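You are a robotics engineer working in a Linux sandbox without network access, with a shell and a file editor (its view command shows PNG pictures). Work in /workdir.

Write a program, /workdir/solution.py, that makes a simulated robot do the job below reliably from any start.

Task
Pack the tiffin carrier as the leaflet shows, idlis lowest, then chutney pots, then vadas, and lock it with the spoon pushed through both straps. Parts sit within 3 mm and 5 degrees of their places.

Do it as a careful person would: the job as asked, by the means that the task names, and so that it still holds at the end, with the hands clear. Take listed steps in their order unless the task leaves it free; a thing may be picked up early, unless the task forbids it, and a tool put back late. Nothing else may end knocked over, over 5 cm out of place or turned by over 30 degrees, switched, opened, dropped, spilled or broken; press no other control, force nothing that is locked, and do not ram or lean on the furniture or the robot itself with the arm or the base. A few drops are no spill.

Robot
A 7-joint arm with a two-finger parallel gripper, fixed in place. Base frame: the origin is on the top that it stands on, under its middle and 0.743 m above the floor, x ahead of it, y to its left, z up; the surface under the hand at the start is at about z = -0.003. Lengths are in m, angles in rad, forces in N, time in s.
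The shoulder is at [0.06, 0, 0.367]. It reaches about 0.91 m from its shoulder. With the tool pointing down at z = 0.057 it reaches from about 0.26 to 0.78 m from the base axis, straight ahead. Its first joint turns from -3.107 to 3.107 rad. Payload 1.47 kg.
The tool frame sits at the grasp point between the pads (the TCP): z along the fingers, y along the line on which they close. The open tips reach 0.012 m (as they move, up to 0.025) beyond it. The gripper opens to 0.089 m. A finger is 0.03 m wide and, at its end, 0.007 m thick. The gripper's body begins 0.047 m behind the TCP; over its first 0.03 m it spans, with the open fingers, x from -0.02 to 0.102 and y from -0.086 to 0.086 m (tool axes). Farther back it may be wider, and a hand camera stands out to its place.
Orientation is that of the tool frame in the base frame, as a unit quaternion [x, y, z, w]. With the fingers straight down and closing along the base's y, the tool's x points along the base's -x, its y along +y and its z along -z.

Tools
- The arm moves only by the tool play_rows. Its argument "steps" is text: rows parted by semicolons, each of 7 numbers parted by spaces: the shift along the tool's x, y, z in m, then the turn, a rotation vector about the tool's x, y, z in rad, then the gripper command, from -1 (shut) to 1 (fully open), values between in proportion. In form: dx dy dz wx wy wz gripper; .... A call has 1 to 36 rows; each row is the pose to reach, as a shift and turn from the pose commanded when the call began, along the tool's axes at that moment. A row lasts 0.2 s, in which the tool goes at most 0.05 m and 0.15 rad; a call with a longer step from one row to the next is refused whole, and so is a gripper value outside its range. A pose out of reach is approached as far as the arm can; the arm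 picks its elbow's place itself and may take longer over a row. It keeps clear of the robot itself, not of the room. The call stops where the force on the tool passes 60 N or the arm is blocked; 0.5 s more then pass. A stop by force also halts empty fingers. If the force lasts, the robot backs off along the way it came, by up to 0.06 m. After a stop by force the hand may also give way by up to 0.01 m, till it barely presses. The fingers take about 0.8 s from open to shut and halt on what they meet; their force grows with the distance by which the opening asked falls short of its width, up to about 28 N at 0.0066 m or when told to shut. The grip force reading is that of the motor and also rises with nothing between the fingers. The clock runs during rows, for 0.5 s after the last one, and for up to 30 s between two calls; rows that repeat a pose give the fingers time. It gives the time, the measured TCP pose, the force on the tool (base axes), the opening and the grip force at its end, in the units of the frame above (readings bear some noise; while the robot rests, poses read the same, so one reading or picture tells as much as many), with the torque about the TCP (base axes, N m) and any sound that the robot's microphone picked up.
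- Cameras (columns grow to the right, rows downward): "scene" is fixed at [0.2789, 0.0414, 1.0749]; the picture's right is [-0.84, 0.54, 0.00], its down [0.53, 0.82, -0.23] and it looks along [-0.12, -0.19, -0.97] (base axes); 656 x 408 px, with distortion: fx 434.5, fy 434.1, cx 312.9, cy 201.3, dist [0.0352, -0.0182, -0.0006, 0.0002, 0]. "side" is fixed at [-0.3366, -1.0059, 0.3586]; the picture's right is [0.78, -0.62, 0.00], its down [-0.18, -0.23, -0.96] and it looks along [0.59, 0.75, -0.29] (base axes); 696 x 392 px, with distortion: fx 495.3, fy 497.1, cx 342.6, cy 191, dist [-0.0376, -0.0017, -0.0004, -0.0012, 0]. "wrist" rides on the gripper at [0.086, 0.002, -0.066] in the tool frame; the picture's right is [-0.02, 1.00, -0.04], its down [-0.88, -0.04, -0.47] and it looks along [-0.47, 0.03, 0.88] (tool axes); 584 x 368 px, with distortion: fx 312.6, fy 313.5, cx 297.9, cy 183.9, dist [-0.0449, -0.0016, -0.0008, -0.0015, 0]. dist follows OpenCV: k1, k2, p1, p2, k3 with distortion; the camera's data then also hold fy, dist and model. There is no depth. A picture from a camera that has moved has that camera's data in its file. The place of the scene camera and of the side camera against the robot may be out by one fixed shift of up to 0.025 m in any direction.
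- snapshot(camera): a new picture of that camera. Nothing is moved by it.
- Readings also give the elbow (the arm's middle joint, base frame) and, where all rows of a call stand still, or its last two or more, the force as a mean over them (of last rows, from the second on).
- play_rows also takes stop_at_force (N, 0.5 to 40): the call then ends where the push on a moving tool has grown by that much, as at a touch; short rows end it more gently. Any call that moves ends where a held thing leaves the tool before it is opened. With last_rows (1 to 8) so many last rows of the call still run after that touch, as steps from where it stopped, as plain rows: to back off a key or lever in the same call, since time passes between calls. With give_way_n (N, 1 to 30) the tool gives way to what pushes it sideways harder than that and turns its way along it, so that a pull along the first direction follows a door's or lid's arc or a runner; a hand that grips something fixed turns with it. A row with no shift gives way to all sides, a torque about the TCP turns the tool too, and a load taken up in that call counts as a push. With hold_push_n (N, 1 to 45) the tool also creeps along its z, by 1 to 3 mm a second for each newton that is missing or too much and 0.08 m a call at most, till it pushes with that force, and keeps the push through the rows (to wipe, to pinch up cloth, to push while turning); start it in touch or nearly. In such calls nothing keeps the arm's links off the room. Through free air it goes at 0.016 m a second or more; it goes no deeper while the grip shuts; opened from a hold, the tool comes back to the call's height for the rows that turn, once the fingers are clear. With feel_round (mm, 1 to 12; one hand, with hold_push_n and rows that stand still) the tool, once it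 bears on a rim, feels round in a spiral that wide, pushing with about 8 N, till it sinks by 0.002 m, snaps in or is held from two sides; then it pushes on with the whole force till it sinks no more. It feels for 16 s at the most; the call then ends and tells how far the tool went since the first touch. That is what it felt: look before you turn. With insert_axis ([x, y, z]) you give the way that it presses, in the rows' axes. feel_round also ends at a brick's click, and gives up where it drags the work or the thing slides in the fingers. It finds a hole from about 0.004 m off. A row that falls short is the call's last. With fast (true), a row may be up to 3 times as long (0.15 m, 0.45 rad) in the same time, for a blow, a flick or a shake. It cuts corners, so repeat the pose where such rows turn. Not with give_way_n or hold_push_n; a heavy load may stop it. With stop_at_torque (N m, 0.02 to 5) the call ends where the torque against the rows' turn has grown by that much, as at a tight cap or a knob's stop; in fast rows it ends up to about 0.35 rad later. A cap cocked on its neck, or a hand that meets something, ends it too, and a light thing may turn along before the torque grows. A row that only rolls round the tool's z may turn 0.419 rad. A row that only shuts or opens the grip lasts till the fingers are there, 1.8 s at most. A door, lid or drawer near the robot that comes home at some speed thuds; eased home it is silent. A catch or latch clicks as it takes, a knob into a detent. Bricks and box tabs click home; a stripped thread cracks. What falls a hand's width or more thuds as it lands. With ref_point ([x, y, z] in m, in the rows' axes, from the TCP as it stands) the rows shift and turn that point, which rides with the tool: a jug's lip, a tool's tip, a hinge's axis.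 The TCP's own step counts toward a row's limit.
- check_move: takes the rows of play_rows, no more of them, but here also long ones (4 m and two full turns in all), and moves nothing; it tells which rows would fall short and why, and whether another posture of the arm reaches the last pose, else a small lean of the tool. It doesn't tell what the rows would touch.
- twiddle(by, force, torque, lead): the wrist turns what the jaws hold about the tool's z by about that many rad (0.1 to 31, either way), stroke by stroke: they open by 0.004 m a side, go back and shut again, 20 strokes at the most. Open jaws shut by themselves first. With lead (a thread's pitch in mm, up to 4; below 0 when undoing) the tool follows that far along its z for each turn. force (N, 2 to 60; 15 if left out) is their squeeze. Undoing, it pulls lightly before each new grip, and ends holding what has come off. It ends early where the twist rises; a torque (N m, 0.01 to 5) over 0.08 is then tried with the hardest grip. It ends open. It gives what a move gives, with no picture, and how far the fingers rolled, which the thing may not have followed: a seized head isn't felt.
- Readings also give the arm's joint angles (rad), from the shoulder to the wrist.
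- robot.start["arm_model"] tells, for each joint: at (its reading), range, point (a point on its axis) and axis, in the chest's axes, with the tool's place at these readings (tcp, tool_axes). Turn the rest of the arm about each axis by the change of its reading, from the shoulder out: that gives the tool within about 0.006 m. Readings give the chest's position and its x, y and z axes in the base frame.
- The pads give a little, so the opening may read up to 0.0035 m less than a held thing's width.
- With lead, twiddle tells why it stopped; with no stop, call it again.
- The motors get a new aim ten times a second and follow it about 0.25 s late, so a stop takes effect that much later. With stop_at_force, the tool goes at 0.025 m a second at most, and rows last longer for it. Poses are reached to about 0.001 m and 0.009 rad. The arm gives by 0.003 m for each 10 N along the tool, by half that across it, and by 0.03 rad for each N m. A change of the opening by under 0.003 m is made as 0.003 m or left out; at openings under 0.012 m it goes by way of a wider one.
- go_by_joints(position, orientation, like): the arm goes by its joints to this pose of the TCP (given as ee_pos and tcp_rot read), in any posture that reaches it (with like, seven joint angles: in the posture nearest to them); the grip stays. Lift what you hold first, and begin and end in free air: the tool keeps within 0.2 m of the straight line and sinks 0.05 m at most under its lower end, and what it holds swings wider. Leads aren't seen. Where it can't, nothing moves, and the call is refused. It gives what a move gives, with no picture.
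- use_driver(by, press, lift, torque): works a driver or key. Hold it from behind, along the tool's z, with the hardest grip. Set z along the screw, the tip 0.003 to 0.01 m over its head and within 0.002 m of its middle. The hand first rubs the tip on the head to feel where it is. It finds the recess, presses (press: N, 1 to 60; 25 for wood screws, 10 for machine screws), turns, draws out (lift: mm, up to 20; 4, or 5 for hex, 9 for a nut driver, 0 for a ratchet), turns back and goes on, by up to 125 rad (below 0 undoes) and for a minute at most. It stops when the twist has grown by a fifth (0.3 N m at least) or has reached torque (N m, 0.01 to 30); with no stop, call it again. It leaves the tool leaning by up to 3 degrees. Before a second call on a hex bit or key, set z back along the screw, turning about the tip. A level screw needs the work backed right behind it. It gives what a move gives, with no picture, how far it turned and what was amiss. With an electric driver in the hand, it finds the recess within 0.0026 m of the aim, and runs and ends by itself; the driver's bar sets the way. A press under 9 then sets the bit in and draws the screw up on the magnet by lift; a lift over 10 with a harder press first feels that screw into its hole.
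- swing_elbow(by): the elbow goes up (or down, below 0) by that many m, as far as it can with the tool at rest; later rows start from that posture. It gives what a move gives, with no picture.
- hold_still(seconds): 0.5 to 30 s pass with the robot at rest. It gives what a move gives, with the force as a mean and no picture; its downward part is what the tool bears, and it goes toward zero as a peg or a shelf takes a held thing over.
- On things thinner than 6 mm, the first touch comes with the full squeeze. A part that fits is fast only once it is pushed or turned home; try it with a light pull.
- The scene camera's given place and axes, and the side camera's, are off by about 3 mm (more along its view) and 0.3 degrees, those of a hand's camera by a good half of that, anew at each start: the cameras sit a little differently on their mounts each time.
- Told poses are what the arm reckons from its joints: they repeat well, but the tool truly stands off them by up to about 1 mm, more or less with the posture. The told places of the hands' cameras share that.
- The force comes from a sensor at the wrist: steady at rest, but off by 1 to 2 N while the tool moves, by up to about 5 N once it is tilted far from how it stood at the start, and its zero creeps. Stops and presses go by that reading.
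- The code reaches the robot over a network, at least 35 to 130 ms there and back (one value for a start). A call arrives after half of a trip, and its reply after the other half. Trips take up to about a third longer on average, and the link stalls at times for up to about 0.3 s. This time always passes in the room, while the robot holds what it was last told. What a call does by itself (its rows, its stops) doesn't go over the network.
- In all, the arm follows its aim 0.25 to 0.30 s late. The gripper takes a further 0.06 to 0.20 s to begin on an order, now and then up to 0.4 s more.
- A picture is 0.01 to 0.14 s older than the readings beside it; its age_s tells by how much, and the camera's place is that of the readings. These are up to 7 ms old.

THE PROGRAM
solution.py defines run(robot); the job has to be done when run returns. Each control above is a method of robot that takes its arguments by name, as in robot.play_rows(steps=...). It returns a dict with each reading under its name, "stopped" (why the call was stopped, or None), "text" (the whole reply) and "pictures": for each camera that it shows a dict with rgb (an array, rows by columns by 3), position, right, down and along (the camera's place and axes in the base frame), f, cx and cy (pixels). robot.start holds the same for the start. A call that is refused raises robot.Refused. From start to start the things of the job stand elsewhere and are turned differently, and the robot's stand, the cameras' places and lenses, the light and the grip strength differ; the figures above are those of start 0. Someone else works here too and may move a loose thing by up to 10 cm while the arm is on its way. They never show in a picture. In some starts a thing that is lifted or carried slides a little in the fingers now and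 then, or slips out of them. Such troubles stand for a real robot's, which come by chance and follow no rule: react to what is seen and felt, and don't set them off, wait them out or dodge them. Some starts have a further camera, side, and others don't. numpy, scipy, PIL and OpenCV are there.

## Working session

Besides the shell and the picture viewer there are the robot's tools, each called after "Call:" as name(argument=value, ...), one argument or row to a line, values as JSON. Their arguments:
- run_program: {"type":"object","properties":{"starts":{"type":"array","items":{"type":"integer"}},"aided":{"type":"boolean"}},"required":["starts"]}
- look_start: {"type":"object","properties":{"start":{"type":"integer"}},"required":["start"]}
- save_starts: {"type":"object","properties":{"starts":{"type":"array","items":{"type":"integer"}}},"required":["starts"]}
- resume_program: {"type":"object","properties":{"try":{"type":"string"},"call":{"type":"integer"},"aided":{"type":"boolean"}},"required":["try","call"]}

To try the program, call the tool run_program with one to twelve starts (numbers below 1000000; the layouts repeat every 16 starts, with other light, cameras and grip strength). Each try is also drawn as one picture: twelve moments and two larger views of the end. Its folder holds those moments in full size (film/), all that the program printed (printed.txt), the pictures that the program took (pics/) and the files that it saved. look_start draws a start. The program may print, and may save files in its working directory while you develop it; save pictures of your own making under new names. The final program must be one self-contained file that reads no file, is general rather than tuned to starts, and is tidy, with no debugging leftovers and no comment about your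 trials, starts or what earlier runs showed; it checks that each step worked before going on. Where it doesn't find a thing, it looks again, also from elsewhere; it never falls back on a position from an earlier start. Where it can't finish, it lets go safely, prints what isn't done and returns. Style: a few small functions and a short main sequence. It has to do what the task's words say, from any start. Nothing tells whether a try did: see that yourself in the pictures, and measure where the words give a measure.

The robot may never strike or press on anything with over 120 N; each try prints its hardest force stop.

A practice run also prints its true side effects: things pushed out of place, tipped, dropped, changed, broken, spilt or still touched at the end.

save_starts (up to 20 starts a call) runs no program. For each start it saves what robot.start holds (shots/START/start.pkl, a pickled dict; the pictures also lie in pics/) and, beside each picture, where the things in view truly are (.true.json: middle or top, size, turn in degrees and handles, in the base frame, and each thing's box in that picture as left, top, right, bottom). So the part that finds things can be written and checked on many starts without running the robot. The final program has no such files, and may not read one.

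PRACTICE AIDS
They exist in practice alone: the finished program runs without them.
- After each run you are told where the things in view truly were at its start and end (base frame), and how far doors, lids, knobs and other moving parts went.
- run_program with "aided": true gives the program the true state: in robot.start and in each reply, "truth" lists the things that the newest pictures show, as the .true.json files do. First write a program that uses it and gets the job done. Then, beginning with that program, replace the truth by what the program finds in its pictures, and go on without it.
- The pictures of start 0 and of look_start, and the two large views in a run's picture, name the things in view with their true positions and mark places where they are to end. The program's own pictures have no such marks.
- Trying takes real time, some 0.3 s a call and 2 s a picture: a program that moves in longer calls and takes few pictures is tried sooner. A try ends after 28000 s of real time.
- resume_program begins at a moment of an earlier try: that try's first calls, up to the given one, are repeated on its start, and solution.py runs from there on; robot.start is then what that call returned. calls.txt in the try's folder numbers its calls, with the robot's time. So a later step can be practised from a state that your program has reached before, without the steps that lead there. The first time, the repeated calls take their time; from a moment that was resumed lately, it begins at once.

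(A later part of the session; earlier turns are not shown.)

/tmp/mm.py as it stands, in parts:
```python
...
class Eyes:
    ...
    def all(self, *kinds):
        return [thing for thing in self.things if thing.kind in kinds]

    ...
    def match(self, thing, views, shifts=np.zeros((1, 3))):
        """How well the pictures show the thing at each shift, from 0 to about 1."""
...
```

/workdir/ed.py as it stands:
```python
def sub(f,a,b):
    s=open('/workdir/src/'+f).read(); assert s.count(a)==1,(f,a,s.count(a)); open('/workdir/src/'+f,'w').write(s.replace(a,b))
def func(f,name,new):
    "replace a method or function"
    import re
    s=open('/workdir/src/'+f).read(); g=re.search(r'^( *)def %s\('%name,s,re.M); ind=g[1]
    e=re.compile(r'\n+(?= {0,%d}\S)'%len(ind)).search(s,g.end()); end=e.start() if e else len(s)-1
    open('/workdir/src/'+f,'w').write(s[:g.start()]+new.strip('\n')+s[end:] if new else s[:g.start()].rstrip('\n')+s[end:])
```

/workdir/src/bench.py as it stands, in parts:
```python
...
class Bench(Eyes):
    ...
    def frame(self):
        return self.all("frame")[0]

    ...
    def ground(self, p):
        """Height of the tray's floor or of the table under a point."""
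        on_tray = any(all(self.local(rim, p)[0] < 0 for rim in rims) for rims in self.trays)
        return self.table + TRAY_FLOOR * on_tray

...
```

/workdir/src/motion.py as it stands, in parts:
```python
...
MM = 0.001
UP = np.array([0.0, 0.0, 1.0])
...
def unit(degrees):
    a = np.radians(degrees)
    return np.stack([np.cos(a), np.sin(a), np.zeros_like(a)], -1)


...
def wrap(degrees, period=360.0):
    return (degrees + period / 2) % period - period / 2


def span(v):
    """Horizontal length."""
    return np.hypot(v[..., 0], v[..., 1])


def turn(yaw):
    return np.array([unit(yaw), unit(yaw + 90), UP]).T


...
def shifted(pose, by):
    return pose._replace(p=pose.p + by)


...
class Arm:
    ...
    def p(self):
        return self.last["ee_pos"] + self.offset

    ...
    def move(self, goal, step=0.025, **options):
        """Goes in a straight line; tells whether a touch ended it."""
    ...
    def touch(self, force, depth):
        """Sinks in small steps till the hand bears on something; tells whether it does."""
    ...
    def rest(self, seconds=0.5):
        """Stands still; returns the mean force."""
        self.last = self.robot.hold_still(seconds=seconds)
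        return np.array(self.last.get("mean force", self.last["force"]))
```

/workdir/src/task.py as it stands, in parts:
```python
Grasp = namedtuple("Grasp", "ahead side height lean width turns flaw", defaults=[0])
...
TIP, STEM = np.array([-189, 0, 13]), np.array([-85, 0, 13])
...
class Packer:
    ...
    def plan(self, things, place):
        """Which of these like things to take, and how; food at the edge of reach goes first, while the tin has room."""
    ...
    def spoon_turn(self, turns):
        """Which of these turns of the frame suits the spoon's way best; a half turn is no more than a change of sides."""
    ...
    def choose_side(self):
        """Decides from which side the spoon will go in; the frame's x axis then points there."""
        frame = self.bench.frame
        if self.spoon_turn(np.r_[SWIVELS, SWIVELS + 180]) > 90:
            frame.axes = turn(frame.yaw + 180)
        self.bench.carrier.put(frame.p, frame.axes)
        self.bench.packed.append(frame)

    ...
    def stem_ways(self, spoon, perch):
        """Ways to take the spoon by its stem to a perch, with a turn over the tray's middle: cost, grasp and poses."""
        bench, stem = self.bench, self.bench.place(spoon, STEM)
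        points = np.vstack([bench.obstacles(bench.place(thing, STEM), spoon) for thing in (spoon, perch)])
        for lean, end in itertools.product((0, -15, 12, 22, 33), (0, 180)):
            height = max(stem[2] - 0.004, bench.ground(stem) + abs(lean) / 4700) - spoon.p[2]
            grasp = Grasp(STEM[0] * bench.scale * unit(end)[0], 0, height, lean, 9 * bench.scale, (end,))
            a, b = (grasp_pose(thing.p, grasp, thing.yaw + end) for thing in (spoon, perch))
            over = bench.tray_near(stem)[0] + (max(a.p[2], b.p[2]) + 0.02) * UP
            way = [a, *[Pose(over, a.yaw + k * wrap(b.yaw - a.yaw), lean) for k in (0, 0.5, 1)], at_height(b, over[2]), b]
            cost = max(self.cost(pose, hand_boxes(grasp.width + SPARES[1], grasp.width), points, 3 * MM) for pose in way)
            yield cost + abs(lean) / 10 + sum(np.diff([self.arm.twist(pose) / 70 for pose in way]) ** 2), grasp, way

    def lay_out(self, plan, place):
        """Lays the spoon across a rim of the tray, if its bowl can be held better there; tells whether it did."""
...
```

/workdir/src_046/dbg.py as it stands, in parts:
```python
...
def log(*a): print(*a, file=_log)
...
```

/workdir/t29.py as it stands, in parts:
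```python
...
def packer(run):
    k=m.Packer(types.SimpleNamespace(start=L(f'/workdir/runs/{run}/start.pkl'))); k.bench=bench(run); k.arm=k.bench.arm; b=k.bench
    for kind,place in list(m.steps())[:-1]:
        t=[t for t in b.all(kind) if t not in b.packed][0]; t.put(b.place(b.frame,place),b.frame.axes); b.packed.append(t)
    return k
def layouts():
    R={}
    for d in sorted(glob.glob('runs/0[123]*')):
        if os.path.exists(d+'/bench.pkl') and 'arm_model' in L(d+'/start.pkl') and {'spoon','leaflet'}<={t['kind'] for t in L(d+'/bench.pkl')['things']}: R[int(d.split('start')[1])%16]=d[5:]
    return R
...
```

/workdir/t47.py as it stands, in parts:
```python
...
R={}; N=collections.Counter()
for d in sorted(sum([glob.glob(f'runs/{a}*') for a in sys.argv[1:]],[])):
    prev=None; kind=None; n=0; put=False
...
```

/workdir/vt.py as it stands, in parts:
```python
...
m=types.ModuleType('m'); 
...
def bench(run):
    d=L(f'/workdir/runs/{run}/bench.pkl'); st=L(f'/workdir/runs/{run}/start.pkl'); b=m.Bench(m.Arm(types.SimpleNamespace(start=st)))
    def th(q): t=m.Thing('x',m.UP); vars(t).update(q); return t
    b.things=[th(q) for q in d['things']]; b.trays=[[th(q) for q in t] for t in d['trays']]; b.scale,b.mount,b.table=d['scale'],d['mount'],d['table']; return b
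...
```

```bash
cd /workdir && cat t29.py | head -20; cat > t35.py <<'E'
from t29 import *
R=layouts()
if len(sys.argv)>1: R={int(d.split('start')[1]):d[5:] for a in sys.argv[1:] for d in glob.glob(f'runs/{a}*') if os.path.exists(d+'/bench.pkl')}
for n,run in sorted(R.items()):
    k=packer(run); b=k.bench; sp=b.all('spoon')[0]; o=[]; m.log=lambda *a:o.append(a); t=time.time()
    k.choose_side(); by=k.spoon_turn(m.SWIVELS); b.frame.axes=m.turn(by)@b.frame.axes; h=b.all('handle')[0]; h.axes=b.frame.axes; t=time.time()-t; p=k.plan([sp],m.LOCKED)
    k.pick=lambda *a:1/0; did=''
    try: k.lay_out(p,m.LOCKED)
    except ZeroDivisionError: did='LAY'
    print(n,by,'%.0fs side%.0f c%.0f lean%d flaw%d r%.0f'%(t,min(o[0][1].values()),p.cost,p.grasp.lean,p.grasp.flaw,1000*m.span(sp.p-k.arm.shoulder)),'|',' '.join('%d:%s/l%d'%(m.wrap(a[1].yaw-sp.yaw),'/'.join(a[0].split()[1:]),a[2]) for a in o[2:]),did,flush=True)
E
python3 t35.py 037 041 046
```

```text
# spoon pick / put costs per layout
from vt import *
load('motion','shapes','vision','bench','task'); m.log=m.true_of=lambda *a:None
def packer(run):
    k=m.Packer(types.SimpleNamespace(start=L(f'/workdir/runs/{run}/start.pkl'))); k.bench=bench(run); k.arm=k.bench.arm; b=k.bench
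    for kind,place in list(m.steps())[:-1]:
        t=[t for t in b.all(kind) if t not in b.packed][0]; t.put(b.place(b.frame,place),b.frame.axes); b.packed.append(t)
    return k
def layouts():
    R={}
    for d in sorted(glob.glob('runs/0[123]*')):
        if os.path.exists(d+'/bench.pkl') and 'arm_model' in L(d+'/start.pkl') and {'spoon','leaflet'}<={t['kind'] for t in L(d+'/bench.pkl')['things']}: R[int(d.split('start')[1])%16]=d[5:]
    return R
if __name__=='__main__':
  for n,run in sorted(layouts().items()):
    k=packer(run); b=k.bench; sp=b.all('spoon')[0]; f=b.frame; sh=k.arm.shoulder; G=list(m.grasps('spoon',b.scale))
    pick=[k.best_turn([sp.p],sp.yaw,g,.014,b.obstacles(sp.p,sp),.003)[0] for g in G]; put=[]
    y0=f.yaw if abs(m.wrap(f.yaw-k.arm.bearing(f.p)))<90 else f.yaw+180
    for yaw in (y0,y0+180):
        f.axes=m.turn(yaw); way=np.array([b.target('spoon',m.LOCKED+x*m.unit(0)) for x in (0,80,m.DRAWN)]); pts=np.vstack([b.obstacles(p,sp) for p in way])
3 0 1s side23 c66 lean-15 flaw0 r316 | 172:19.5/49.6/l0 -97:17.4/37.6/l0 -7:16.4/37.4/l0 82:17.1/40.2/l0 LAY
7 0 1s side2 c40 lean0 flaw16 r261 | 8:33.8/36.8/l12 98:35.9/82.7/l0 -171:36.5/39.0/l-15 -81:34.6/40.4/l-15 
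9 0 1s side4 c73 lean12 flaw16 r175 | 0:6.0/9.7/l33 89:13.4/51.0/l-15 179:15.3/24.7/l-15 -90:13.8/19.3/l-15 LAY
11 0 1s side0 c34 lean0 flaw16 r311 | 175:18.0/20.0/l0 -94:15.7/46.0/l0 -4:14.8/15.2/l0 85:15.5/17.4/l0 LAY
13 0 1s side0 c13 lean22 flaw8 r770 | 5:5.7/17.5/l12 95:6.8/6.9/l12 -174:9.0/9.1/l12 -84:6.6/11.3/l12 LAY
14 0 1s side1 c42 lean0 flaw16 r207 | -3:6.1/9.9/l33 86:40.2/86.5/l0 176:29.0/31.6/l12 -93:19.3/20.2/l-15 LAY
16 0 1s side0 c27 lean0 flaw16 r387 | 2:10.5/11.9/l0 92:11.4/11.5/l0 -177:16.3/16.3/l0 -87:11.3/11.3/l0 LAY
17 0 1s side3 c41 lean-15 flaw0 r196 | 3:6.9/10.2/l33 93:55.5/100.2/l0 -176:28.3/31.7/l-15 -86:36.5/63.1/l22 LAY
19 0 1s side23 c60 lean-15 flaw16 r319 | 172:17.4/47.7/l0 -97:15.3/29.4/l0 -7:14.3/29.2/l0 82:15.0/31.3/l0 LAY
20 0 1s side0 c16 lean0 flaw16 r612 | 90:1.0/1.2/l0 -179:9.9/12.2/l0 -89:1.0/1.2/l0 0:0.1/1.4/l0 LAY
22 0 1s side0 c0 lean0 flaw0 r530 | 0:10.3/10.5/l0 89:11.2/11.4/l0 179:29.7/41.7/l-15 -90:11.2/16.1/l0 
23 0 1s side2 c41 lean0 flaw16 r262 | 8:34.8/37.8/l-15 98:36.8/86.0/l0 -171:37.1/39.4/l-15 -81:35.2/41.8/l-15 LAY
24 0 1s side0 c10 lean0 flaw0 r401 | -97:11.7/12.0/l0 -7:10.7/11.1/l0 82:11.4/11.6/l0 172:13.7/13.8/l0 
25 0 1s side4 c73 lean12 flaw16 r175 | 0:17.6/21.3/l33 89:25.5/52.5/l-15 179:27.4/36.8/l-15 -90:19.5/24.9/l22 LAY
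26 0 1s side0 c29 lean0 flaw16 r489 | -96:1.1/3.4/l0 -6:0.1/16.5/l0 83:0.8/1.0/l0 173:4.3/11.6/l0 LAY
27 0 1s side0 c18 lean0 flaw8 r311 | 175:4.7/6.7/l-15 -94:5.6/42.2/l0 -4:2.1/2.5/l-15 85:2.6/4.5/l-15 LAY
28 0 1s side0 c27 lean0 flaw16 r674 | -90:0.9/2.7/l0 0:1.3/9.6/l12 89:1.0/1.2/l0 179:8.6/8.7/l0 LAY
30 0 1s side2 c37 lean-15 flaw0 r208 | -2:8.7/12.8/l33 87:39.9/80.0/l0 177:28.8/31.3/l12 -92:19.1/27.7/l-15 LAY
31 0 1s side0 c28 lean0 flaw16 r523 | -80:11.0/15.9/l0 9:10.4/10.6/l0 99:11.4/11.5/l0 -170:15.5/27.4/l0 LAY
32 0 1s side0 c5 lean0 flaw0 r387 | 3:10.7/12.0/l0 93:11.6/11.7/l0 -176:16.4/16.6/l0 -86:11.4/11.5/l0 
33 0 1s side3 c28 lean-15 flaw0 r195 | 3:7.5/10.7/l33 93:56.1/106.7/l0 -176:29.1/32.4/l-15 -86:37.2/63.8/l22 LAY
34 0 1s side0 c28 lean0 flaw16 r699 | 90:2.3/52.7/l12 -179:26.1/52.4/l12 -89:1.0/1.1/l0 0:1.2/8.2/l12 LAY
36 0 1s side0 c27 lean0 flaw16 r608 | 89:1.1/1.3/l0 179:5.3/7.5/l0 -90:1.2/1.4/l0 0:0.3/1.7/l0 LAY
37 -23 1s side27 c11 lean-15 flaw0 r205 | -90:3.5/73.9/l0 0:2.8/21.6/l0 89:3.6/14.3/l0 179:6.9/22.6/l0 
41 0 1s side4 c54 lean33 flaw0 r174 | 0:6.0/9.8/l33 89:13.8/48.9/l-15 179:15.7/25.2/l-15 -90:14.2/19.7/l-15 LAY
47 0 1s side0 c27 lean0 flaw16 r523 | -79:10.3/16.5/l0 10:9.6/9.8/l0 100:10.6/10.8/l0 -169:19.1/31.2/l0 LAY
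53 0 1s side19 c15 lean-15 flaw0 r205 | -90:3.5/53.5/l0 0:2.8/18.8/l0 89:3.6/18.6/l0 179:7.0/25.6/l0 
```

```bash
cd /workdir && python3 - <<'E'
from ed import *
sub('task.py','''        for lean, end in itertools.product((0, -15, 12, 22, 33), (0, 180)):
            height = max(stem[2] - 0.004, bench.ground(stem) + abs(lean) / 4700) - spoon.p[2]
            grasp = Grasp(STEM[0] * bench.scale * unit(end)[0], 0, height, lean, 9 * bench.scale, (end,))''',
'''        for lean, end, depth in itertools.product((0, -15, 12, 22, 33), (0, 180), (10, 4)):
            height = max(stem[2] - depth * MM, bench.ground(stem)) + abs(lean) / 4700 - spoon.p[2]
            grasp = Grasp(STEM[0] * bench.scale * unit(end)[0], 0, height, lean, 9 * bench.scale, (end,), (10 - depth) / 3)''')
sub('task.py','yield cost + abs(lean) / 10 + sum(','yield 0.7 * cost + grasp.flaw + abs(lean) / 10 + sum(')
E
cat > t48.py <<'E'
import re,sys,glob,numpy as np
for f in sorted(glob.glob('runs/%s_start*/log.txt'%sys.argv[1])):
    seq=[];g=None
    for l in open(f):
        m=re.match(r'   #(\d+) (hold|play).*?t\d+ \[\s*(\S+)\s+(\S+)\s+(\S+?)\s*\] .*F \[(\S+), (\S+), (\S+)\] M \[(\S+), (\S+), (\S+)\] g(\S+)/',l)
        if m:
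            if m[2]=='play' and 'stop_at' in l: seq=[]
            if m[2]=='hold' and (not seq or abs(seq[-1][0]-float(m[5]))>.3): seq.append((float(m[5]),float(m[8]),m[12],m[1]))
        if l.startswith('DROOP'):
            print(f[5:8]+f[14:16],l.split()[1],' '.join('%d'%round(10*(F-seq[0][1])) for z,F,*_ in seq))
E
python3 t48.py '04[16]'
```

```text
04113 -0.9 0 0 0 0 -1 -1 0 0 0 0 0 1 10
04116 0.1 0 -3 -4 -2 -5 -4 -3 -6 -3 -1 -5 1 7
04117 -6.1 0 -1 0 -1 0 1 0 -1 -2 -2 -2 -3 -2 1 4 4 5
04119 2.2 0 0 0 -1 -2 -1 -2 -1 -1 1 4 5
04124 -0.8 0 0 -2 -1 -1 0 -1 1 2 -1 -1 9
04126 -9.2 0 0 0 -1 -2 -1 -1 1 0 1 0 0 0 2 1 1 0 1 0 -1 6
04126 -0.4 0 0 0 -1 -1 -1 -2 -2 -1 -1 4 9
04128 -2.6 0 1 0 1 2 0 0 1 1 -2 2 -2 1 7
04128 1.4 0 -1 3 4 3 0 -2 -1 0 2 5
04131 -5.0 0 2 1 0 1 -2 0 0 1 -1 -2 -1 -2 -1 -2 -2 5
04153 4.3 0 0 1 -1 -1 -1 -2 6
04622 -0.9 0 0 0 1 2 0 0 0 -1 0 0 4 12
04623 4.0 0 -1 -2 -1 -1 -1 0 1 6
04627 -12.4 0 1 0 0 1 1 0 0 -1 0 -1 -1 0 1 2 1 1 0 0 0 0 -1 -2 11
04630 -11.1 0 1 1 0 1 1 2 2 1 1 2 4 3 3 2 2 3 4 3 5
04633 -3.4 0 2 2 0 1 -2 0 0 1 0 1 0 2 4 8
04634 -3.0 0 0 -2 -1 -1 -3 -5 -6 -1 0 -1 -4 -5 0 2 6
04634 -1.5 0 -1 -2 0 -1 -5 -4 -8 -8 -5 -6 0 4 2 5
04636 -0.7 0 -1 -1 -1 -1 -1 0 1 1 1 0 0 11
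04641 0.3 0 0 -1 0 0 0 0 0 1 4 6
04641 3.9 0 0 1 0 0 0 1 7
04641 3.2 0 0 0 0 0 -1 0 0 2 6
04641 4.2 0 -1 -1 0 0 0 1 7
04647 -3.0 0 0 -1 0 0 -1 0 3 3 4 4 4 4 5
```

```bash
cd /workdir && python3 - <<'E'
from ed import *
func('motion.py','touch','''    def touch(self, force, depth):
        """Sinks in small steps till the hand bears on something, or lightly for long; tells whether it does."""
        free, pushes = self.rest(1)[2], []
        for _ in range(round(depth / 0.0007)):
            self.move(shifted(self.pose, -0.0007 * UP))
            pushes.append(self.rest()[2] - free)
            if pushes[-1] > force or sum(pushes[-8:]) > 4.5 * force:
                return True
        return False
''')
E
python3 t35.py 037_start7 046_start23 041_start25 037_start3; ./mk task.py dbg.py
```

```text
3 0 1s side23 c66 lean-15 flaw0 r316 | 172:12.2/42.3/l-15 -97:10.6/30.8/l-15 -7:9.6/30.6/l-15 82:10.1/33.2/l-15 LAY
7 0 1s side2 c40 lean0 flaw16 r261 | 8:8.1/11.1/l-15 98:27.5/74.3/l0 -171:10.4/12.9/l-15 -81:8.5/14.3/l-15 LAY
23 0 1s side2 c41 lean0 flaw16 r262 | 8:8.2/11.2/l-15 98:28.1/77.3/l0 -171:10.6/12.9/l-15 -81:8.7/15.3/l-15 LAY
25 0 1s side4 c73 lean12 flaw16 r175 | 0:11.0/14.7/l33 89:18.3/45.3/l-15 179:20.2/29.6/l-15 -90:14.6/20.0/l22 LAY
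37 -23 1s side27 c11 lean-15 flaw0 r205 | -90:4.7/75.1/l-15 0:3.6/22.4/l-15 89:4.3/15.0/l-15 179:7.8/23.6/l0 
```

Call:
run_program(
  starts=[96,97,98,99,101,103,104,105,107,109,110,111],
  aided=true,
)

```text
start 96: the program ran to its end; ended at 1867 s after 1362 calls; force stops 0; side effects: none; picture: runs/048_start96/film.png
truly, at the start (base frame, m): tiffin frame middle [0.207, -0.243, 0.09], turned 92.0 degrees; tiffin tin middle [0.211, -0.036, 0.025], turned 81.0 degrees; tiffin tin middle [0.359, -0.068, 0.025], turned 123.0 degrees; tiffin tin middle [0.236, 0.112, 0.025], turned 77.0 degrees; tiffin lid middle [0.391, 0.086, 0.016], turned -177.0 degrees; idli middle [0.349, -0.362, 0.007], turned 166.0 degrees; idli middle [0.176, -0.411, 0.012], turned -160.0 degrees; idli middle [0.126, -0.527, 0.012], turned -76.0 degrees; idli middle [0.274, -0.607, 0.012], turned -150.0 degrees; chutney pot middle [0.299, -0.531, 0.017], turned -64.0 degrees; chutney pot middle [0.236, -0.675, 0.017], turned -174.0 degrees; chutney pot middle [0.17, -0.63, 0.017], turned -138.0 degrees; vada middle [0.242, -0.453, 0.012], turned 174.0 degrees; vada middle [0.215, -0.548, 0.012], turned 16.0 degrees; vada middle [0.104, -0.608, 0.012], turned 32.0 degrees; tiffin handle middle [0.084, -0.494, 0.027], turned 67.0 degrees
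truly, at the end (base frame, m): tiffin frame middle [0.207, -0.243, 0.09], turned 92.0 degrees; tiffin tin middle [0.208, -0.243, 0.111], turned -7.0 degrees; tiffin tin middle [0.209, -0.242, 0.025], turned -75.0 degrees; tiffin tin middle [0.209, -0.242, 0.068], turned -21.0 degrees; tiffin lid middle [0.207, -0.243, 0.145], turned 136.0 degrees; idli middle [0.185, -0.268, 0.018], turned -73.0 degrees; idli middle [0.183, -0.219, 0.018], turned -104.0 degrees; idli middle [0.233, -0.217, 0.018], turned 20.0 degrees; idli middle [0.234, -0.267, 0.018], turned -168.0 degrees; chutney pot middle [0.224, -0.213, 0.066], turned 68.0 degrees; chutney pot middle [0.226, -0.271, 0.066], turned -173.0 degrees; chutney pot middle [0.175, -0.243, 0.066], turned -58.0 degrees; vada middle [0.176, -0.245, 0.104], turned -115.0 degrees; vada middle [0.225, -0.27, 0.104], turned 28.0 degrees; vada middle [0.224, -0.213, 0.104], turned -177.0 degrees; tiffin handle middle [0.207, -0.244, 0.186], turned 92.0 degrees
Starting over with the vada: the vada is not where it was

start 97: the program ran to its end; ended at 1663 s after 1159 calls; force stops 0; side effects: none; picture: runs/048_start97/film.png
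truly, at the start (base frame, m): tiffin frame middle [0.334, -0.259, 0.076], turned -5.0 degrees; tiffin tin middle [0.37, -0.448, 0.019], turned -136.0 degrees; tiffin tin middle [0.203, -0.617, 0.019], turned -42.0 degrees; tiffin tin middle [0.339, -0.594, 0.019], turned -38.0 degrees; tiffin lid middle [0.2, -0.474, 0.011], turned 67.0 degrees; idli middle [0.29, 0.081, 0.006], turned -177.0 degrees; idli middle [0.275, -0.051, 0.006], turned 174.0 degrees; idli middle [0.423, -0.034, 0.006], turned -45.0 degrees; idli middle [0.414, -0.11, 0.006], turned 72.0 degrees; chutney pot middle [0.328, -0.095, 0.011], turned 73.0 degrees; chutney pot middle [0.359, -0.019, 0.011], turned -125.0 degrees; chutney pot middle [0.4, 0.02, 0.011], turned -38.0 degrees; vada middle [0.358, 0.085, 0.006], turned 170.0 degrees; vada middle [0.291, 0.02, 0.006], turned 2.0 degrees; vada middle [0.434, 0.086, 0.006], turned 26.0 degrees; tiffin handle middle [0.053, -0.477, 0.016], turned 75.0 degrees
truly, at the end (base frame, m): tiffin frame middle [0.337, -0.26, 0.076], turned -5.0 degrees; tiffin tin middle [0.337, -0.26, 0.019], turned -61.0 degrees; tiffin tin middle [0.336, -0.26, 0.094], turned -7.0 degrees; tiffin tin middle [0.337, -0.26, 0.056], turned -3.0 degrees; tiffin lid middle [0.337, -0.261, 0.123], turned 92.0 degrees; idli middle [0.312, -0.28, 0.012], turned 118.0 degrees; idli middle [0.356, -0.283, 0.012], turned 5.0 degrees; idli middle [0.36, -0.24, 0.012], turned 11.0 degrees; idli middle [0.317, -0.236, 0.012], turned -88.0 degrees; chutney pot middle [0.34, -0.231, 0.054], turned 179.0 degrees; chutney pot middle [0.36, -0.276, 0.054], turned 1.0 degrees; chutney pot middle [0.311, -0.271, 0.054], turned -59.0 degrees; vada middle [0.31, -0.272, 0.087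], turned 115.0 degrees; vada middle [0.361, -0.276, 0.087], turned 72.0 degrees; vada middle [0.339, -0.231, 0.087], turned 70.0 degrees; tiffin handle middle [0.337, -0.26, 0.159], turned 175.0 degrees
Starting over with the handle: the handle is not where it was

start 98: the program ran to its end; ended at 1830 s after 1324 calls; force stops 0; side effects: none; picture: runs/048_start98/film.png
truly, at the start (base frame, m): tiffin frame middle [0.315, -0.267, 0.092], turned 104.0 degrees; tiffin tin middle [0.229, 0.056, 0.028], turned -62.0 degrees; tiffin tin middle [0.408, -0.076, 0.028], turned -132.0 degrees; tiffin tin middle [0.376, 0.063, 0.028], turned -75.0 degrees; tiffin lid middle [0.242, -0.087, 0.018], turned 130.0 degrees; idli middle [0.466, -0.363, 0.015], turned -125.0 degrees; idli middle [0.522, -0.436, 0.015], turned -130.0 degrees; idli middle [0.531, -0.502, 0.015], turned -10.0 degrees; idli middle [0.583, -0.536, 0.015], turned -160.0 degrees; chutney pot middle [0.469, -0.498, 0.02], turned -10.0 degrees; chutney pot middle [0.367, -0.514, 0.02], turned 51.0 degrees; chutney pot middle [0.425, -0.424, 0.02], turned 104.0 degrees; vada middle [0.336, -0.444, 0.015], turned 136.0 degrees; vada middle [0.408, -0.594, 0.015], turned -164.0 degrees; vada middle [0.499, -0.555, 0.015], turned 173.0 degrees; tiffin handle middle [0.257, -0.653, 0.026], turned -93.0 degrees
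truly, at the end (base frame, m): tiffin frame middle [0.315, -0.262, 0.092], turned 102.0 degrees; tiffin tin middle [0.315, -0.262, 0.113], turned -81.0 degrees; tiffin tin middle [0.315, -0.263, 0.028], turned -150.0 degrees; tiffin tin middle [0.314, -0.262, 0.071], turned 129.0 degrees; tiffin lid middle [0.315, -0.263, 0.146], turned 112.0 degrees; idli middle [0.296, -0.291, 0.021], turned -4.0 degrees; idli middle [0.285, -0.243, 0.021], turned -34.0 degrees; idli middle [0.334, -0.233, 0.021], turned 37.0 degrees; idli middle [0.345, -0.282, 0.021], turned -177.0 degrees; chutney pot middle [0.324, -0.231, 0.069], turned 129.0 degrees; chutney pot middle [0.284, -0.269, 0.069], turned 124.0 degrees; chutney pot middle [0.336, -0.287, 0.069], turned 91.0 degrees; vada middle [0.283, -0.27, 0.106], turned -158.0 degrees; vada middle [0.337, -0.286, 0.106], turned -153.0 degrees; vada middle [0.325, -0.23, 0.106], turned -64.0 degrees; tiffin handle middle [0.316, -0.26, 0.187], turned -78.0 degrees
Starting over with the vada: the vada is not where it was

start 99: the simulator could not run this start; take another

start 101: the program ran to its end; ended at 2799 s after 1936 calls; force stops 0; side effects: none; picture: runs/048_start101/film.png
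truly, at the start (base frame, m): tiffin frame middle [0.246, 0.014, 0.09], turned -175.0 degrees; tiffin tin middle [0.159, 0.361, 0.025], turned 156.0 degrees; tiffin tin middle [0.184, 0.216, 0.025], turned -79.0 degrees; tiffin tin middle [0.316, 0.374, 0.025], turned 59.0 degrees; tiffin lid middle [0.328, 0.223, 0.015], turned 124.0 degrees; idli middle [0.391, 0.019, 0.007], turned 109.0 degrees; idli middle [0.416, -0.323, 0.012], turned -36.0 degrees; idli middle [0.302, -0.17, 0.012], turned -135.0 degrees; idli middle [0.243, -0.176, 0.012], turned -143.0 degrees; chutney pot middle [0.373, -0.161, 0.017], turned 26.0 degrees; chutney pot middle [0.341, -0.228, 0.017], turned 77.0 degrees; chutney pot middle [0.339, -0.313, 0.017], turned 34.0 degrees; vada middle [0.275, -0.326, 0.012], turned -20.0 degrees; vada middle [0.412, -0.251, 0.012], turned 140.0 degrees; vada middle [0.257, -0.244, 0.012], turned -111.0 degrees; tiffin handle middle [0.2, -0.269, 0.027], turned 105.0 degrees
truly, at the end (base frame, m): tiffin frame middle [0.209, 0.036, 0.09], turned -157.0 degrees; tiffin tin middle [0.21, 0.037, 0.111], turned 129.0 degrees; tiffin tin middle [0.21, 0.036, 0.068], turned -95.0 degrees; tiffin tin middle [0.211, 0.036, 0.026], turned 25.0 degrees; tiffin lid middle [0.209, 0.037, 0.144], turned 108.0 degrees; idli middle [0.198, 0.004, 0.018], turned -102.0 degrees; idli middle [0.224, 0.069, 0.018], turned 76.0 degrees; idli middle [0.178, 0.049, 0.018], turned -111.0 degrees; idli middle [0.243, 0.026, 0.018], turned -8.0 degrees; chutney pot middle [0.224, 0.008, 0.066], turned -10.0 degrees; chutney pot middle [0.176, 0.041, 0.066], turned 111.0 degrees; chutney pot middle [0.23, 0.063, 0.066], turned 29.0 degrees; vada middle [0.176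, 0.042, 0.103], turned 18.0 degrees; vada middle [0.229, 0.064, 0.103], turned -16.0 degrees; vada middle [0.224, 0.008, 0.103], turned -147.0 degrees; tiffin handle middle [0.21, 0.038, 0.185], turned -157.0 degrees
Starting over with the pot: something is in the way of the pot
Starting over with the pot: the pot is not where it was
Starting over with the spoon: the spoon does not go through the straps
Starting over with the spoon: the spoon is not where it was
Stopped, as the spoon is not to be found. Not packed: spoon

start 103: the program ran to its end; ended at 1731 s after 1186 calls; force stops 0; side effects: none; picture: runs/048_start103/film.png
truly, at the start (base frame, m): tiffin frame middle [0.495, -0.213, 0.08], turned -164.0 degrees; tiffin tin middle [0.825, -0.075, 0.022], turned -11.0 degrees; tiffin tin middle [0.693, -0.097, 0.022], turned -73.0 degrees; tiffin tin middle [0.847, -0.224, 0.022], turned -32.0 degrees; tiffin lid middle [0.695, -0.23, 0.013], turned -137.0 degrees; idli middle [0.415, -0.355, 0.005], turned 1.0 degrees; idli middle [0.218, -0.244, 0.009], turned -106.0 degrees; idli middle [0.189, -0.375, 0.009], turned -142.0 degrees; idli middle [0.302, -0.22, 0.009], turned 1.0 degrees; chutney pot middle [0.27, -0.357, 0.014], turned -86.0 degrees; chutney pot middle [0.278, -0.287, 0.014], turned -123.0 degrees; chutney pot middle [0.2, -0.296, 0.014], turned 93.0 degrees; vada middle [0.114, -0.372, 0.009], turned -114.0 degrees; vada middle [0.129, -0.231, 0.009], turned -100.0 degrees; vada middle [0.134, -0.291, 0.009], turned 11.0 degrees; tiffin handle middle [0.205, -0.177, 0.023], turned 3.0 degrees
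truly, at the end (base frame, m): tiffin frame middle [0.495, -0.213, 0.08], turned -164.0 degrees; tiffin tin middle [0.495, -0.213, 0.06], turned 34.0 degrees; tiffin tin middle [0.495, -0.213, 0.021], turned -87.0 degrees; tiffin tin middle [0.495, -0.212, 0.099], turned -35.0 degrees; tiffin lid middle [0.496, -0.213, 0.129], turned -136.0 degrees; idli middle [0.479, -0.242, 0.015], turned -133.0 degrees; idli middle [0.467, -0.197, 0.015], turned -46.0 degrees; idli middle [0.523, -0.228, 0.015], turned -41.0 degrees; idli middle [0.51, -0.185, 0.015], turned -133.0 degrees; chutney pot middle [0.475, -0.235, 0.058], turned 105.0 degrees; chutney pot middle [0.524, -0.22, 0.058], turned 163.0 degrees; chutney pot middle [0.487, -0.185, 0.058], turned -95.0 degrees; vada middle [0.487, -0.185, 0.092], turned 167.0 degrees; vada middle [0.525, -0.221, 0.092], turned -135.0 degrees; vada middle [0.475, -0.235, 0.092], turned 92.0 degrees; tiffin handle middle [0.496, -0.212, 0.166], turned 16.0 degrees
Starting over with the idli: the idli slipped out of the fingers

start 104: the program ran to its end; ended at 1522 s after 1032 calls; force stops 0; side effects: none; picture: runs/048_start104/film.png
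truly, at the start (base frame, m): tiffin frame middle [0.3, -0.216, 0.077], turned 77.0 degrees; tiffin tin middle [0.375, 0.052, 0.02], turned -25.0 degrees; tiffin tin middle [0.241, 0.027, 0.02], turned -40.0 degrees; tiffin tin middle [0.347, 0.183, 0.02], turned -30.0 degrees; tiffin lid middle [0.214, 0.179, 0.012], turned -38.0 degrees; idli middle [0.427, -0.193, 0.004], turned -156.0 degrees; idli middle [0.458, -0.431, 0.008], turned 177.0 degrees; idli middle [0.34, -0.521, 0.008], turned -64.0 degrees; idli middle [0.444, -0.556, 0.008], turned 66.0 degrees; chutney pot middle [0.4, -0.452, 0.013], turned 57.0 degrees; chutney pot middle [0.322, -0.377, 0.013], turned 79.0 degrees; chutney pot middle [0.468, -0.493, 0.013], turned -31.0 degrees; vada middle [0.396, -0.262, 0.004], turned -91.0 degrees; vada middle [0.338, -0.451, 0.008], turned -129.0 degrees; vada middle [0.39, -0.545, 0.008], turned -116.0 degrees; tiffin handle middle [0.276, -0.467, 0.022], turned 90.0 degrees
truly, at the end (base frame, m): tiffin frame middle [0.3, -0.216, 0.077], turned 77.0 degrees; tiffin tin middle [0.3, -0.217, 0.058], turned -28.0 degrees; tiffin tin middle [0.301, -0.216, 0.095], turned -54.0 degrees; tiffin tin middle [0.3, -0.216, 0.02], turned -63.0 degrees; tiffin lid middle [0.3, -0.215, 0.124], turned -117.0 degrees; idli middle [0.273, -0.232, 0.014], turned -51.0 degrees; idli middle [0.327, -0.2, 0.014], turned -121.0 degrees; idli middle [0.316, -0.243, 0.014], turned -72.0 degrees; idli middle [0.284, -0.19, 0.014], turned -52.0 degrees; chutney pot middle [0.32, -0.196, 0.056], turned 154.0 degrees; chutney pot middle [0.272, -0.21, 0.056], turned 121.0 degrees; chutney pot middle [0.309, -0.245, 0.056], turned -69.0 degrees; vada middle [0.273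, -0.211, 0.089], turned -33.0 degrees; vada middle [0.321, -0.196, 0.089], turned -18.0 degrees; vada middle [0.31, -0.245, 0.089], turned -137.0 degrees; tiffin handle middle [0.3, -0.216, 0.16], turned 76.0 degrees

start 105: the program ran to its end; ended at 1694 s after 1221 calls; force stops 0; side effects: none; picture: runs/048_start105/film.png
truly, at the start (base frame, m): tiffin frame middle [0.343, -0.365, 0.081], turned 130.0 degrees; tiffin tin middle [0.253, -0.614, 0.025], turned -70.0 degrees; tiffin tin middle [0.422, -0.743, 0.025], turned 160.0 degrees; tiffin tin middle [0.418, -0.602, 0.025], turned 132.0 degrees; tiffin lid middle [0.292, -0.758, 0.017], turned 60.0 degrees; idli middle [0.313, -0.068, 0.013], turned -102.0 degrees; idli middle [0.358, 0.014, 0.013], turned 68.0 degrees; idli middle [0.43, -0.114, 0.013], turned -106.0 degrees; idli middle [0.432, -0.179, 0.013], turned 152.0 degrees; chutney pot middle [0.444, -0.061, 0.017], turned -46.0 degrees; chutney pot middle [0.456, 0.009, 0.017], turned 38.0 degrees; chutney pot middle [0.29, -0.169, 0.017], turned -154.0 degrees; vada middle [0.346, -0.162, 0.013], turned 69.0 degrees; vada middle [0.368, -0.073, 0.013], turned -106.0 degrees; vada middle [0.294, 0.006, 0.013], turned -153.0 degrees; tiffin handle middle [0.13, -0.638, 0.022], turned 91.0 degrees
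truly, at the end (base frame, m): tiffin frame middle [0.341, -0.363, 0.081], turned 130.0 degrees; tiffin tin middle [0.341, -0.363, 0.025], turned -60.0 degrees; tiffin tin middle [0.34, -0.364, 0.099], turned -140.0 degrees; tiffin tin middle [0.341, -0.363, 0.062], turned 143.0 degrees; tiffin lid middle [0.34, -0.364, 0.127], turned 87.0 degrees; idli middle [0.31, -0.36, 0.018], turned -142.0 degrees; idli middle [0.343, -0.333, 0.018], turned 23.0 degrees; idli middle [0.371, -0.366, 0.018], turned 159.0 degrees; idli middle [0.338, -0.394, 0.018], turned 166.0 degrees; chutney pot middle [0.335, -0.336, 0.06], turned -17.0 degrees; chutney pot middle [0.367, -0.374, 0.06], turned -83.0 degrees; chutney pot middle [0.318, -0.382, 0.06], turned 41.0 degrees; vada middle [0.335, -0.336, 0.092], turned -50.0 degrees; vada middle [0.367, -0.374, 0.092], turned 34.0 degrees; vada middle [0.318, -0.382, 0.092], turned 171.0 degrees; tiffin handle middle [0.342, -0.364, 0.163], turned 130.0 degrees
Starting over with the tin: the tin is not where it was

start 107: the program ran to its end; ended at 2519 s after 1738 calls; force stops 0; side effects: none; picture: runs/048_start107/film.png
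truly, at the start (base frame, m): tiffin frame middle [0.295, 0.092, 0.085], turned 140.0 degrees; tiffin tin middle [0.359, 0.344, 0.024], turned -1.0 degrees; tiffin tin middle [0.21, 0.348, 0.024], turned 171.0 degrees; tiffin tin middle [0.362, 0.497, 0.024], turned 74.0 degrees; tiffin lid middle [0.207, 0.499, 0.015], turned -85.0 degrees; idli middle [0.258, -0.305, 0.011], turned -105.0 degrees; idli middle [0.383, -0.184, 0.011], turned 110.0 degrees; idli middle [0.266, -0.134, 0.011], turned -64.0 degrees; idli middle [0.407, -0.243, 0.011], turned -98.0 degrees; chutney pot middle [0.406, -0.117, 0.016], turned 121.0 degrees; chutney pot middle [0.258, -0.21, 0.016], turned 79.0 degrees; chutney pot middle [0.386, -0.318, 0.016], turned 112.0 degrees; vada middle [0.321, -0.15, 0.011], turned -13.0 degrees; vada middle [0.329, -0.212, 0.011], turned 119.0 degrees; vada middle [0.324, -0.273, 0.011], turned 158.0 degrees; tiffin handle middle [0.206, -0.208, 0.026], turned 88.0 degrees
truly, at the end (base frame, m): tiffin frame middle [0.276, 0.107, 0.085], turned 139.0 degrees; tiffin tin middle [0.277, 0.108, 0.064], turned -122.0 degrees; tiffin tin middle [0.277, 0.107, 0.105], turned 151.0 degrees; tiffin tin middle [0.276, 0.108, 0.024], turned 153.0 degrees; tiffin lid middle [0.277, 0.107, 0.136], turned -131.0 degrees; idli middle [0.31, 0.11, 0.017], turned 160.0 degrees; idli middle [0.278, 0.075, 0.017], turned -161.0 degrees; idli middle [0.243, 0.105, 0.017], turned -22.0 degrees; idli middle [0.273, 0.141, 0.017], turned -168.0 degrees; chutney pot middle [0.266, 0.137, 0.062], turned 145.0 degrees; chutney pot middle [0.256, 0.083, 0.062], turned 173.0 degrees; chutney pot middle [0.308, 0.102, 0.062], turned 66.0 degrees; vada middle [0.257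, 0.084, 0.098], turned 67.0 degrees; vada middle [0.267, 0.137, 0.098], turned 135.0 degrees; vada middle [0.306, 0.102, 0.098], turned 97.0 degrees; tiffin handle middle [0.276, 0.105, 0.175], turned 139.0 degrees
Starting over with the vada: the vada is not where it was
Starting over with the spoon: the spoon does not go through the straps

start 109: the program ran to its end; ended at 1380 s after 927 calls; force stops 0; side effects: none; picture: runs/048_start109/film.png
truly, at the start (base frame, m): tiffin frame middle [0.408, -0.023, 0.077], turned 95.0 degrees; tiffin tin middle [0.214, -0.097, 0.018], turned -103.0 degrees; tiffin tin middle [0.328, -0.202, 0.018], turned -151.0 degrees; tiffin tin middle [0.228, -0.293, 0.018], turned 148.0 degrees; tiffin lid middle [0.123, -0.206, 0.009], turned 87.0 degrees; idli middle [0.72, 0.09, 0.005], turned -12.0 degrees; idli middle [0.632, 0.035, 0.005], turned -160.0 degrees; idli middle [0.673, 0.214, 0.005], turned -74.0 degrees; idli middle [0.721, 0.241, 0.005], turned -110.0 degrees; chutney pot middle [0.608, 0.181, 0.01], turned -178.0 degrees; chutney pot middle [0.566, 0.138, 0.01], turned -69.0 degrees; chutney pot middle [0.797, 0.128, 0.01], turned 50.0 degrees; vada middle [0.507, -0.166, 0.001], turned -171.0 degrees; vada middle [0.663, 0.136, 0.005], turned -48.0 degrees; vada middle [0.734, 0.165, 0.005], turned 179.0 degrees; tiffin handle middle [0.735, 0.037, 0.019], turned -151.0 degrees
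truly, at the end (base frame, m): tiffin frame middle [0.408, -0.023, 0.077], turned 95.0 degrees; tiffin tin middle [0.408, -0.022, 0.096], turned -59.0 degrees; tiffin tin middle [0.407, -0.022, 0.057], turned -95.0 degrees; tiffin tin middle [0.408, -0.023, 0.018], turned -157.0 degrees; tiffin lid middle [0.409, -0.022, 0.126], turned 149.0 degrees; idli middle [0.383, -0.002, 0.011], turned 122.0 degrees; idli middle [0.388, -0.047, 0.011], turned 65.0 degrees; idli middle [0.432, -0.044, 0.011], turned 156.0 degrees; idli middle [0.428, 0.001, 0.011], turned -70.0 degrees; chutney pot middle [0.437, -0.021, 0.055], turned 167.0 degrees; chutney pot middle [0.394, -0.049, 0.055], turned 171.0 degrees; chutney pot middle [0.39, 0.002, 0.055], turned 166.0 degrees; vada middle [0.438, -0.02, 0.089], turned -151.0 degrees; vada middle [0.395, -0.05, 0.089], turned -168.0 degrees; vada middle [0.391, 0.002, 0.089], turned -83.0 degrees; tiffin handle middle [0.408, -0.023, 0.164], turned 95.0 degrees

start 110: the program ran to its end; ended at 1344 s after 943 calls; force stops 0; side effects: none; picture: runs/048_start110/film.png
truly, at the start (base frame, m): tiffin frame middle [0.414, 0.197, 0.076], turned -111.0 degrees; tiffin tin middle [0.608, 0.541, 0.019], turned -80.0 degrees; tiffin tin middle [0.655, 0.32, 0.019], turned -59.0 degrees; tiffin tin middle [0.735, 0.442, 0.019], turned 1.0 degrees; tiffin lid middle [0.512, 0.41, 0.01], turned -69.0 degrees; idli middle [0.554, 0.094, 0.002], turned -164.0 degrees; idli middle [0.433, -0.082, 0.006], turned -21.0 degrees; idli middle [0.331, -0.165, 0.006], turned -34.0 degrees; idli middle [0.328, 0.009, 0.006], turned -106.0 degrees; chutney pot middle [0.355, -0.219, 0.011], turned 151.0 degrees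; chutney pot middle [0.25, -0.153, 0.011], turned -169.0 degrees; chutney pot middle [0.359, -0.109, 0.011], turned -119.0 degrees; vada middle [0.481, 0.036, 0.002], turned 171.0 degrees; vada middle [0.399, -0.167, 0.006], turned -40.0 degrees; vada middle [0.289, -0.084, 0.006], turned 66.0 degrees; tiffin handle middle [0.244, -0.051, 0.02], turned 65.0 degrees
truly, at the end (base frame, m): tiffin frame middle [0.414, 0.197, 0.076], turned -111.0 degrees; tiffin tin middle [0.414, 0.196, 0.056], turned 0.0 degrees; tiffin tin middle [0.415, 0.197, 0.018], turned -31.0 degrees; tiffin tin middle [0.414, 0.196, 0.095], turned -20.0 degrees; tiffin lid middle [0.415, 0.196, 0.125], turned -80.0 degrees; idli middle [0.403, 0.226, 0.012], turned -80.0 degrees; idli middle [0.428, 0.168, 0.012], turned -52.0 degrees; idli middle [0.387, 0.184, 0.012], turned 36.0 degrees; idli middle [0.444, 0.21, 0.012], turned -162.0 degrees; chutney pot middle [0.409, 0.225, 0.055], turned 154.0 degrees; chutney pot middle [0.441, 0.186, 0.055], turned -150.0 degrees; chutney pot middle [0.391, 0.177, 0.055], turned -10.0 degrees; vada middle [0.41, 0.225, 0.088], turned -10.0 degrees; vada middle [0.392, 0.177, 0.088], turned 34.0 degrees; vada middle [0.443, 0.186, 0.088], turned -114.0 degrees; tiffin handle middle [0.414, 0.197, 0.161], turned -111.0 degrees

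start 111: the program ran to its end; ended at 2469 s after 1892 calls; force stops 0; side effects: none; picture: runs/048_start111/film.png
truly, at the start (base frame, m): tiffin frame middle [0.337, -0.283, 0.072], turned -82.0 degrees; tiffin tin middle [0.218, 0.048, 0.016], turned 15.0 degrees; tiffin tin middle [0.367, -0.072, 0.016], turned -157.0 degrees; tiffin tin middle [0.372, 0.065, 0.016], turned 14.0 degrees; tiffin lid middle [0.218, -0.088, 0.008], turned 125.0 degrees; idli middle [0.484, -0.278, 0.0], turned 172.0 degrees; idli middle [0.398, -0.529, 0.004], turned 120.0 degrees; idli middle [0.536, -0.543, 0.004], turned -134.0 degrees; idli middle [0.467, -0.614, 0.004], turned -143.0 degrees; chutney pot middle [0.46, -0.539, 0.008], turned -89.0 degrees; chutney pot middle [0.521, -0.616, 0.008], turned -35.0 degrees; chutney pot middle [0.409, -0.624, 0.008], turned 65.0 degrees; vada middle [0.46, -0.43, 0.004], turned -141.0 degrees; vada middle [0.393, -0.466, 0.004], turned -140.0 degrees; vada middle [0.504, -0.485, 0.004], turned 108.0 degrees; tiffin handle middle [0.342, -0.554, 0.017], turned 90.0 degrees
truly, at the end (base frame, m): tiffin frame middle [0.337, -0.283, 0.072], turned -82.0 degrees; tiffin tin middle [0.337, -0.282, 0.09], turned 33.0 degrees; tiffin tin middle [0.337, -0.282, 0.053], turned 72.0 degrees; tiffin tin middle [0.338, -0.282, 0.016], turned 2.0 degrees; tiffin lid middle [0.336, -0.282, 0.119], turned 113.0 degrees; idli middle [0.319, -0.307, 0.009], turned 95.0 degrees; idli middle [0.313, -0.264, 0.009], turned 122.0 degrees; idli middle [0.356, -0.258, 0.009], turned -54.0 degrees; idli middle [0.362, -0.3, 0.009], turned -106.0 degrees; chutney pot middle [0.309, -0.286, 0.051], turned -26.0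 degrees; chutney pot middle [0.355, -0.305, 0.051], turned -27.0 degrees; chutney pot middle [0.348, -0.256, 0.051], turned -157.0 degrees; vada middle [0.309, -0.287, 0.084], turned -57.0 degrees; vada middle [0.355, -0.304, 0.084], turned -147.0 degrees; vada middle [0.348, -0.256, 0.084], turned -128.0 degrees; tiffin handle middle [0.338, -0.283, 0.155], turned 98.0 degrees
Starting over with the pot: the pot is not where it was
```

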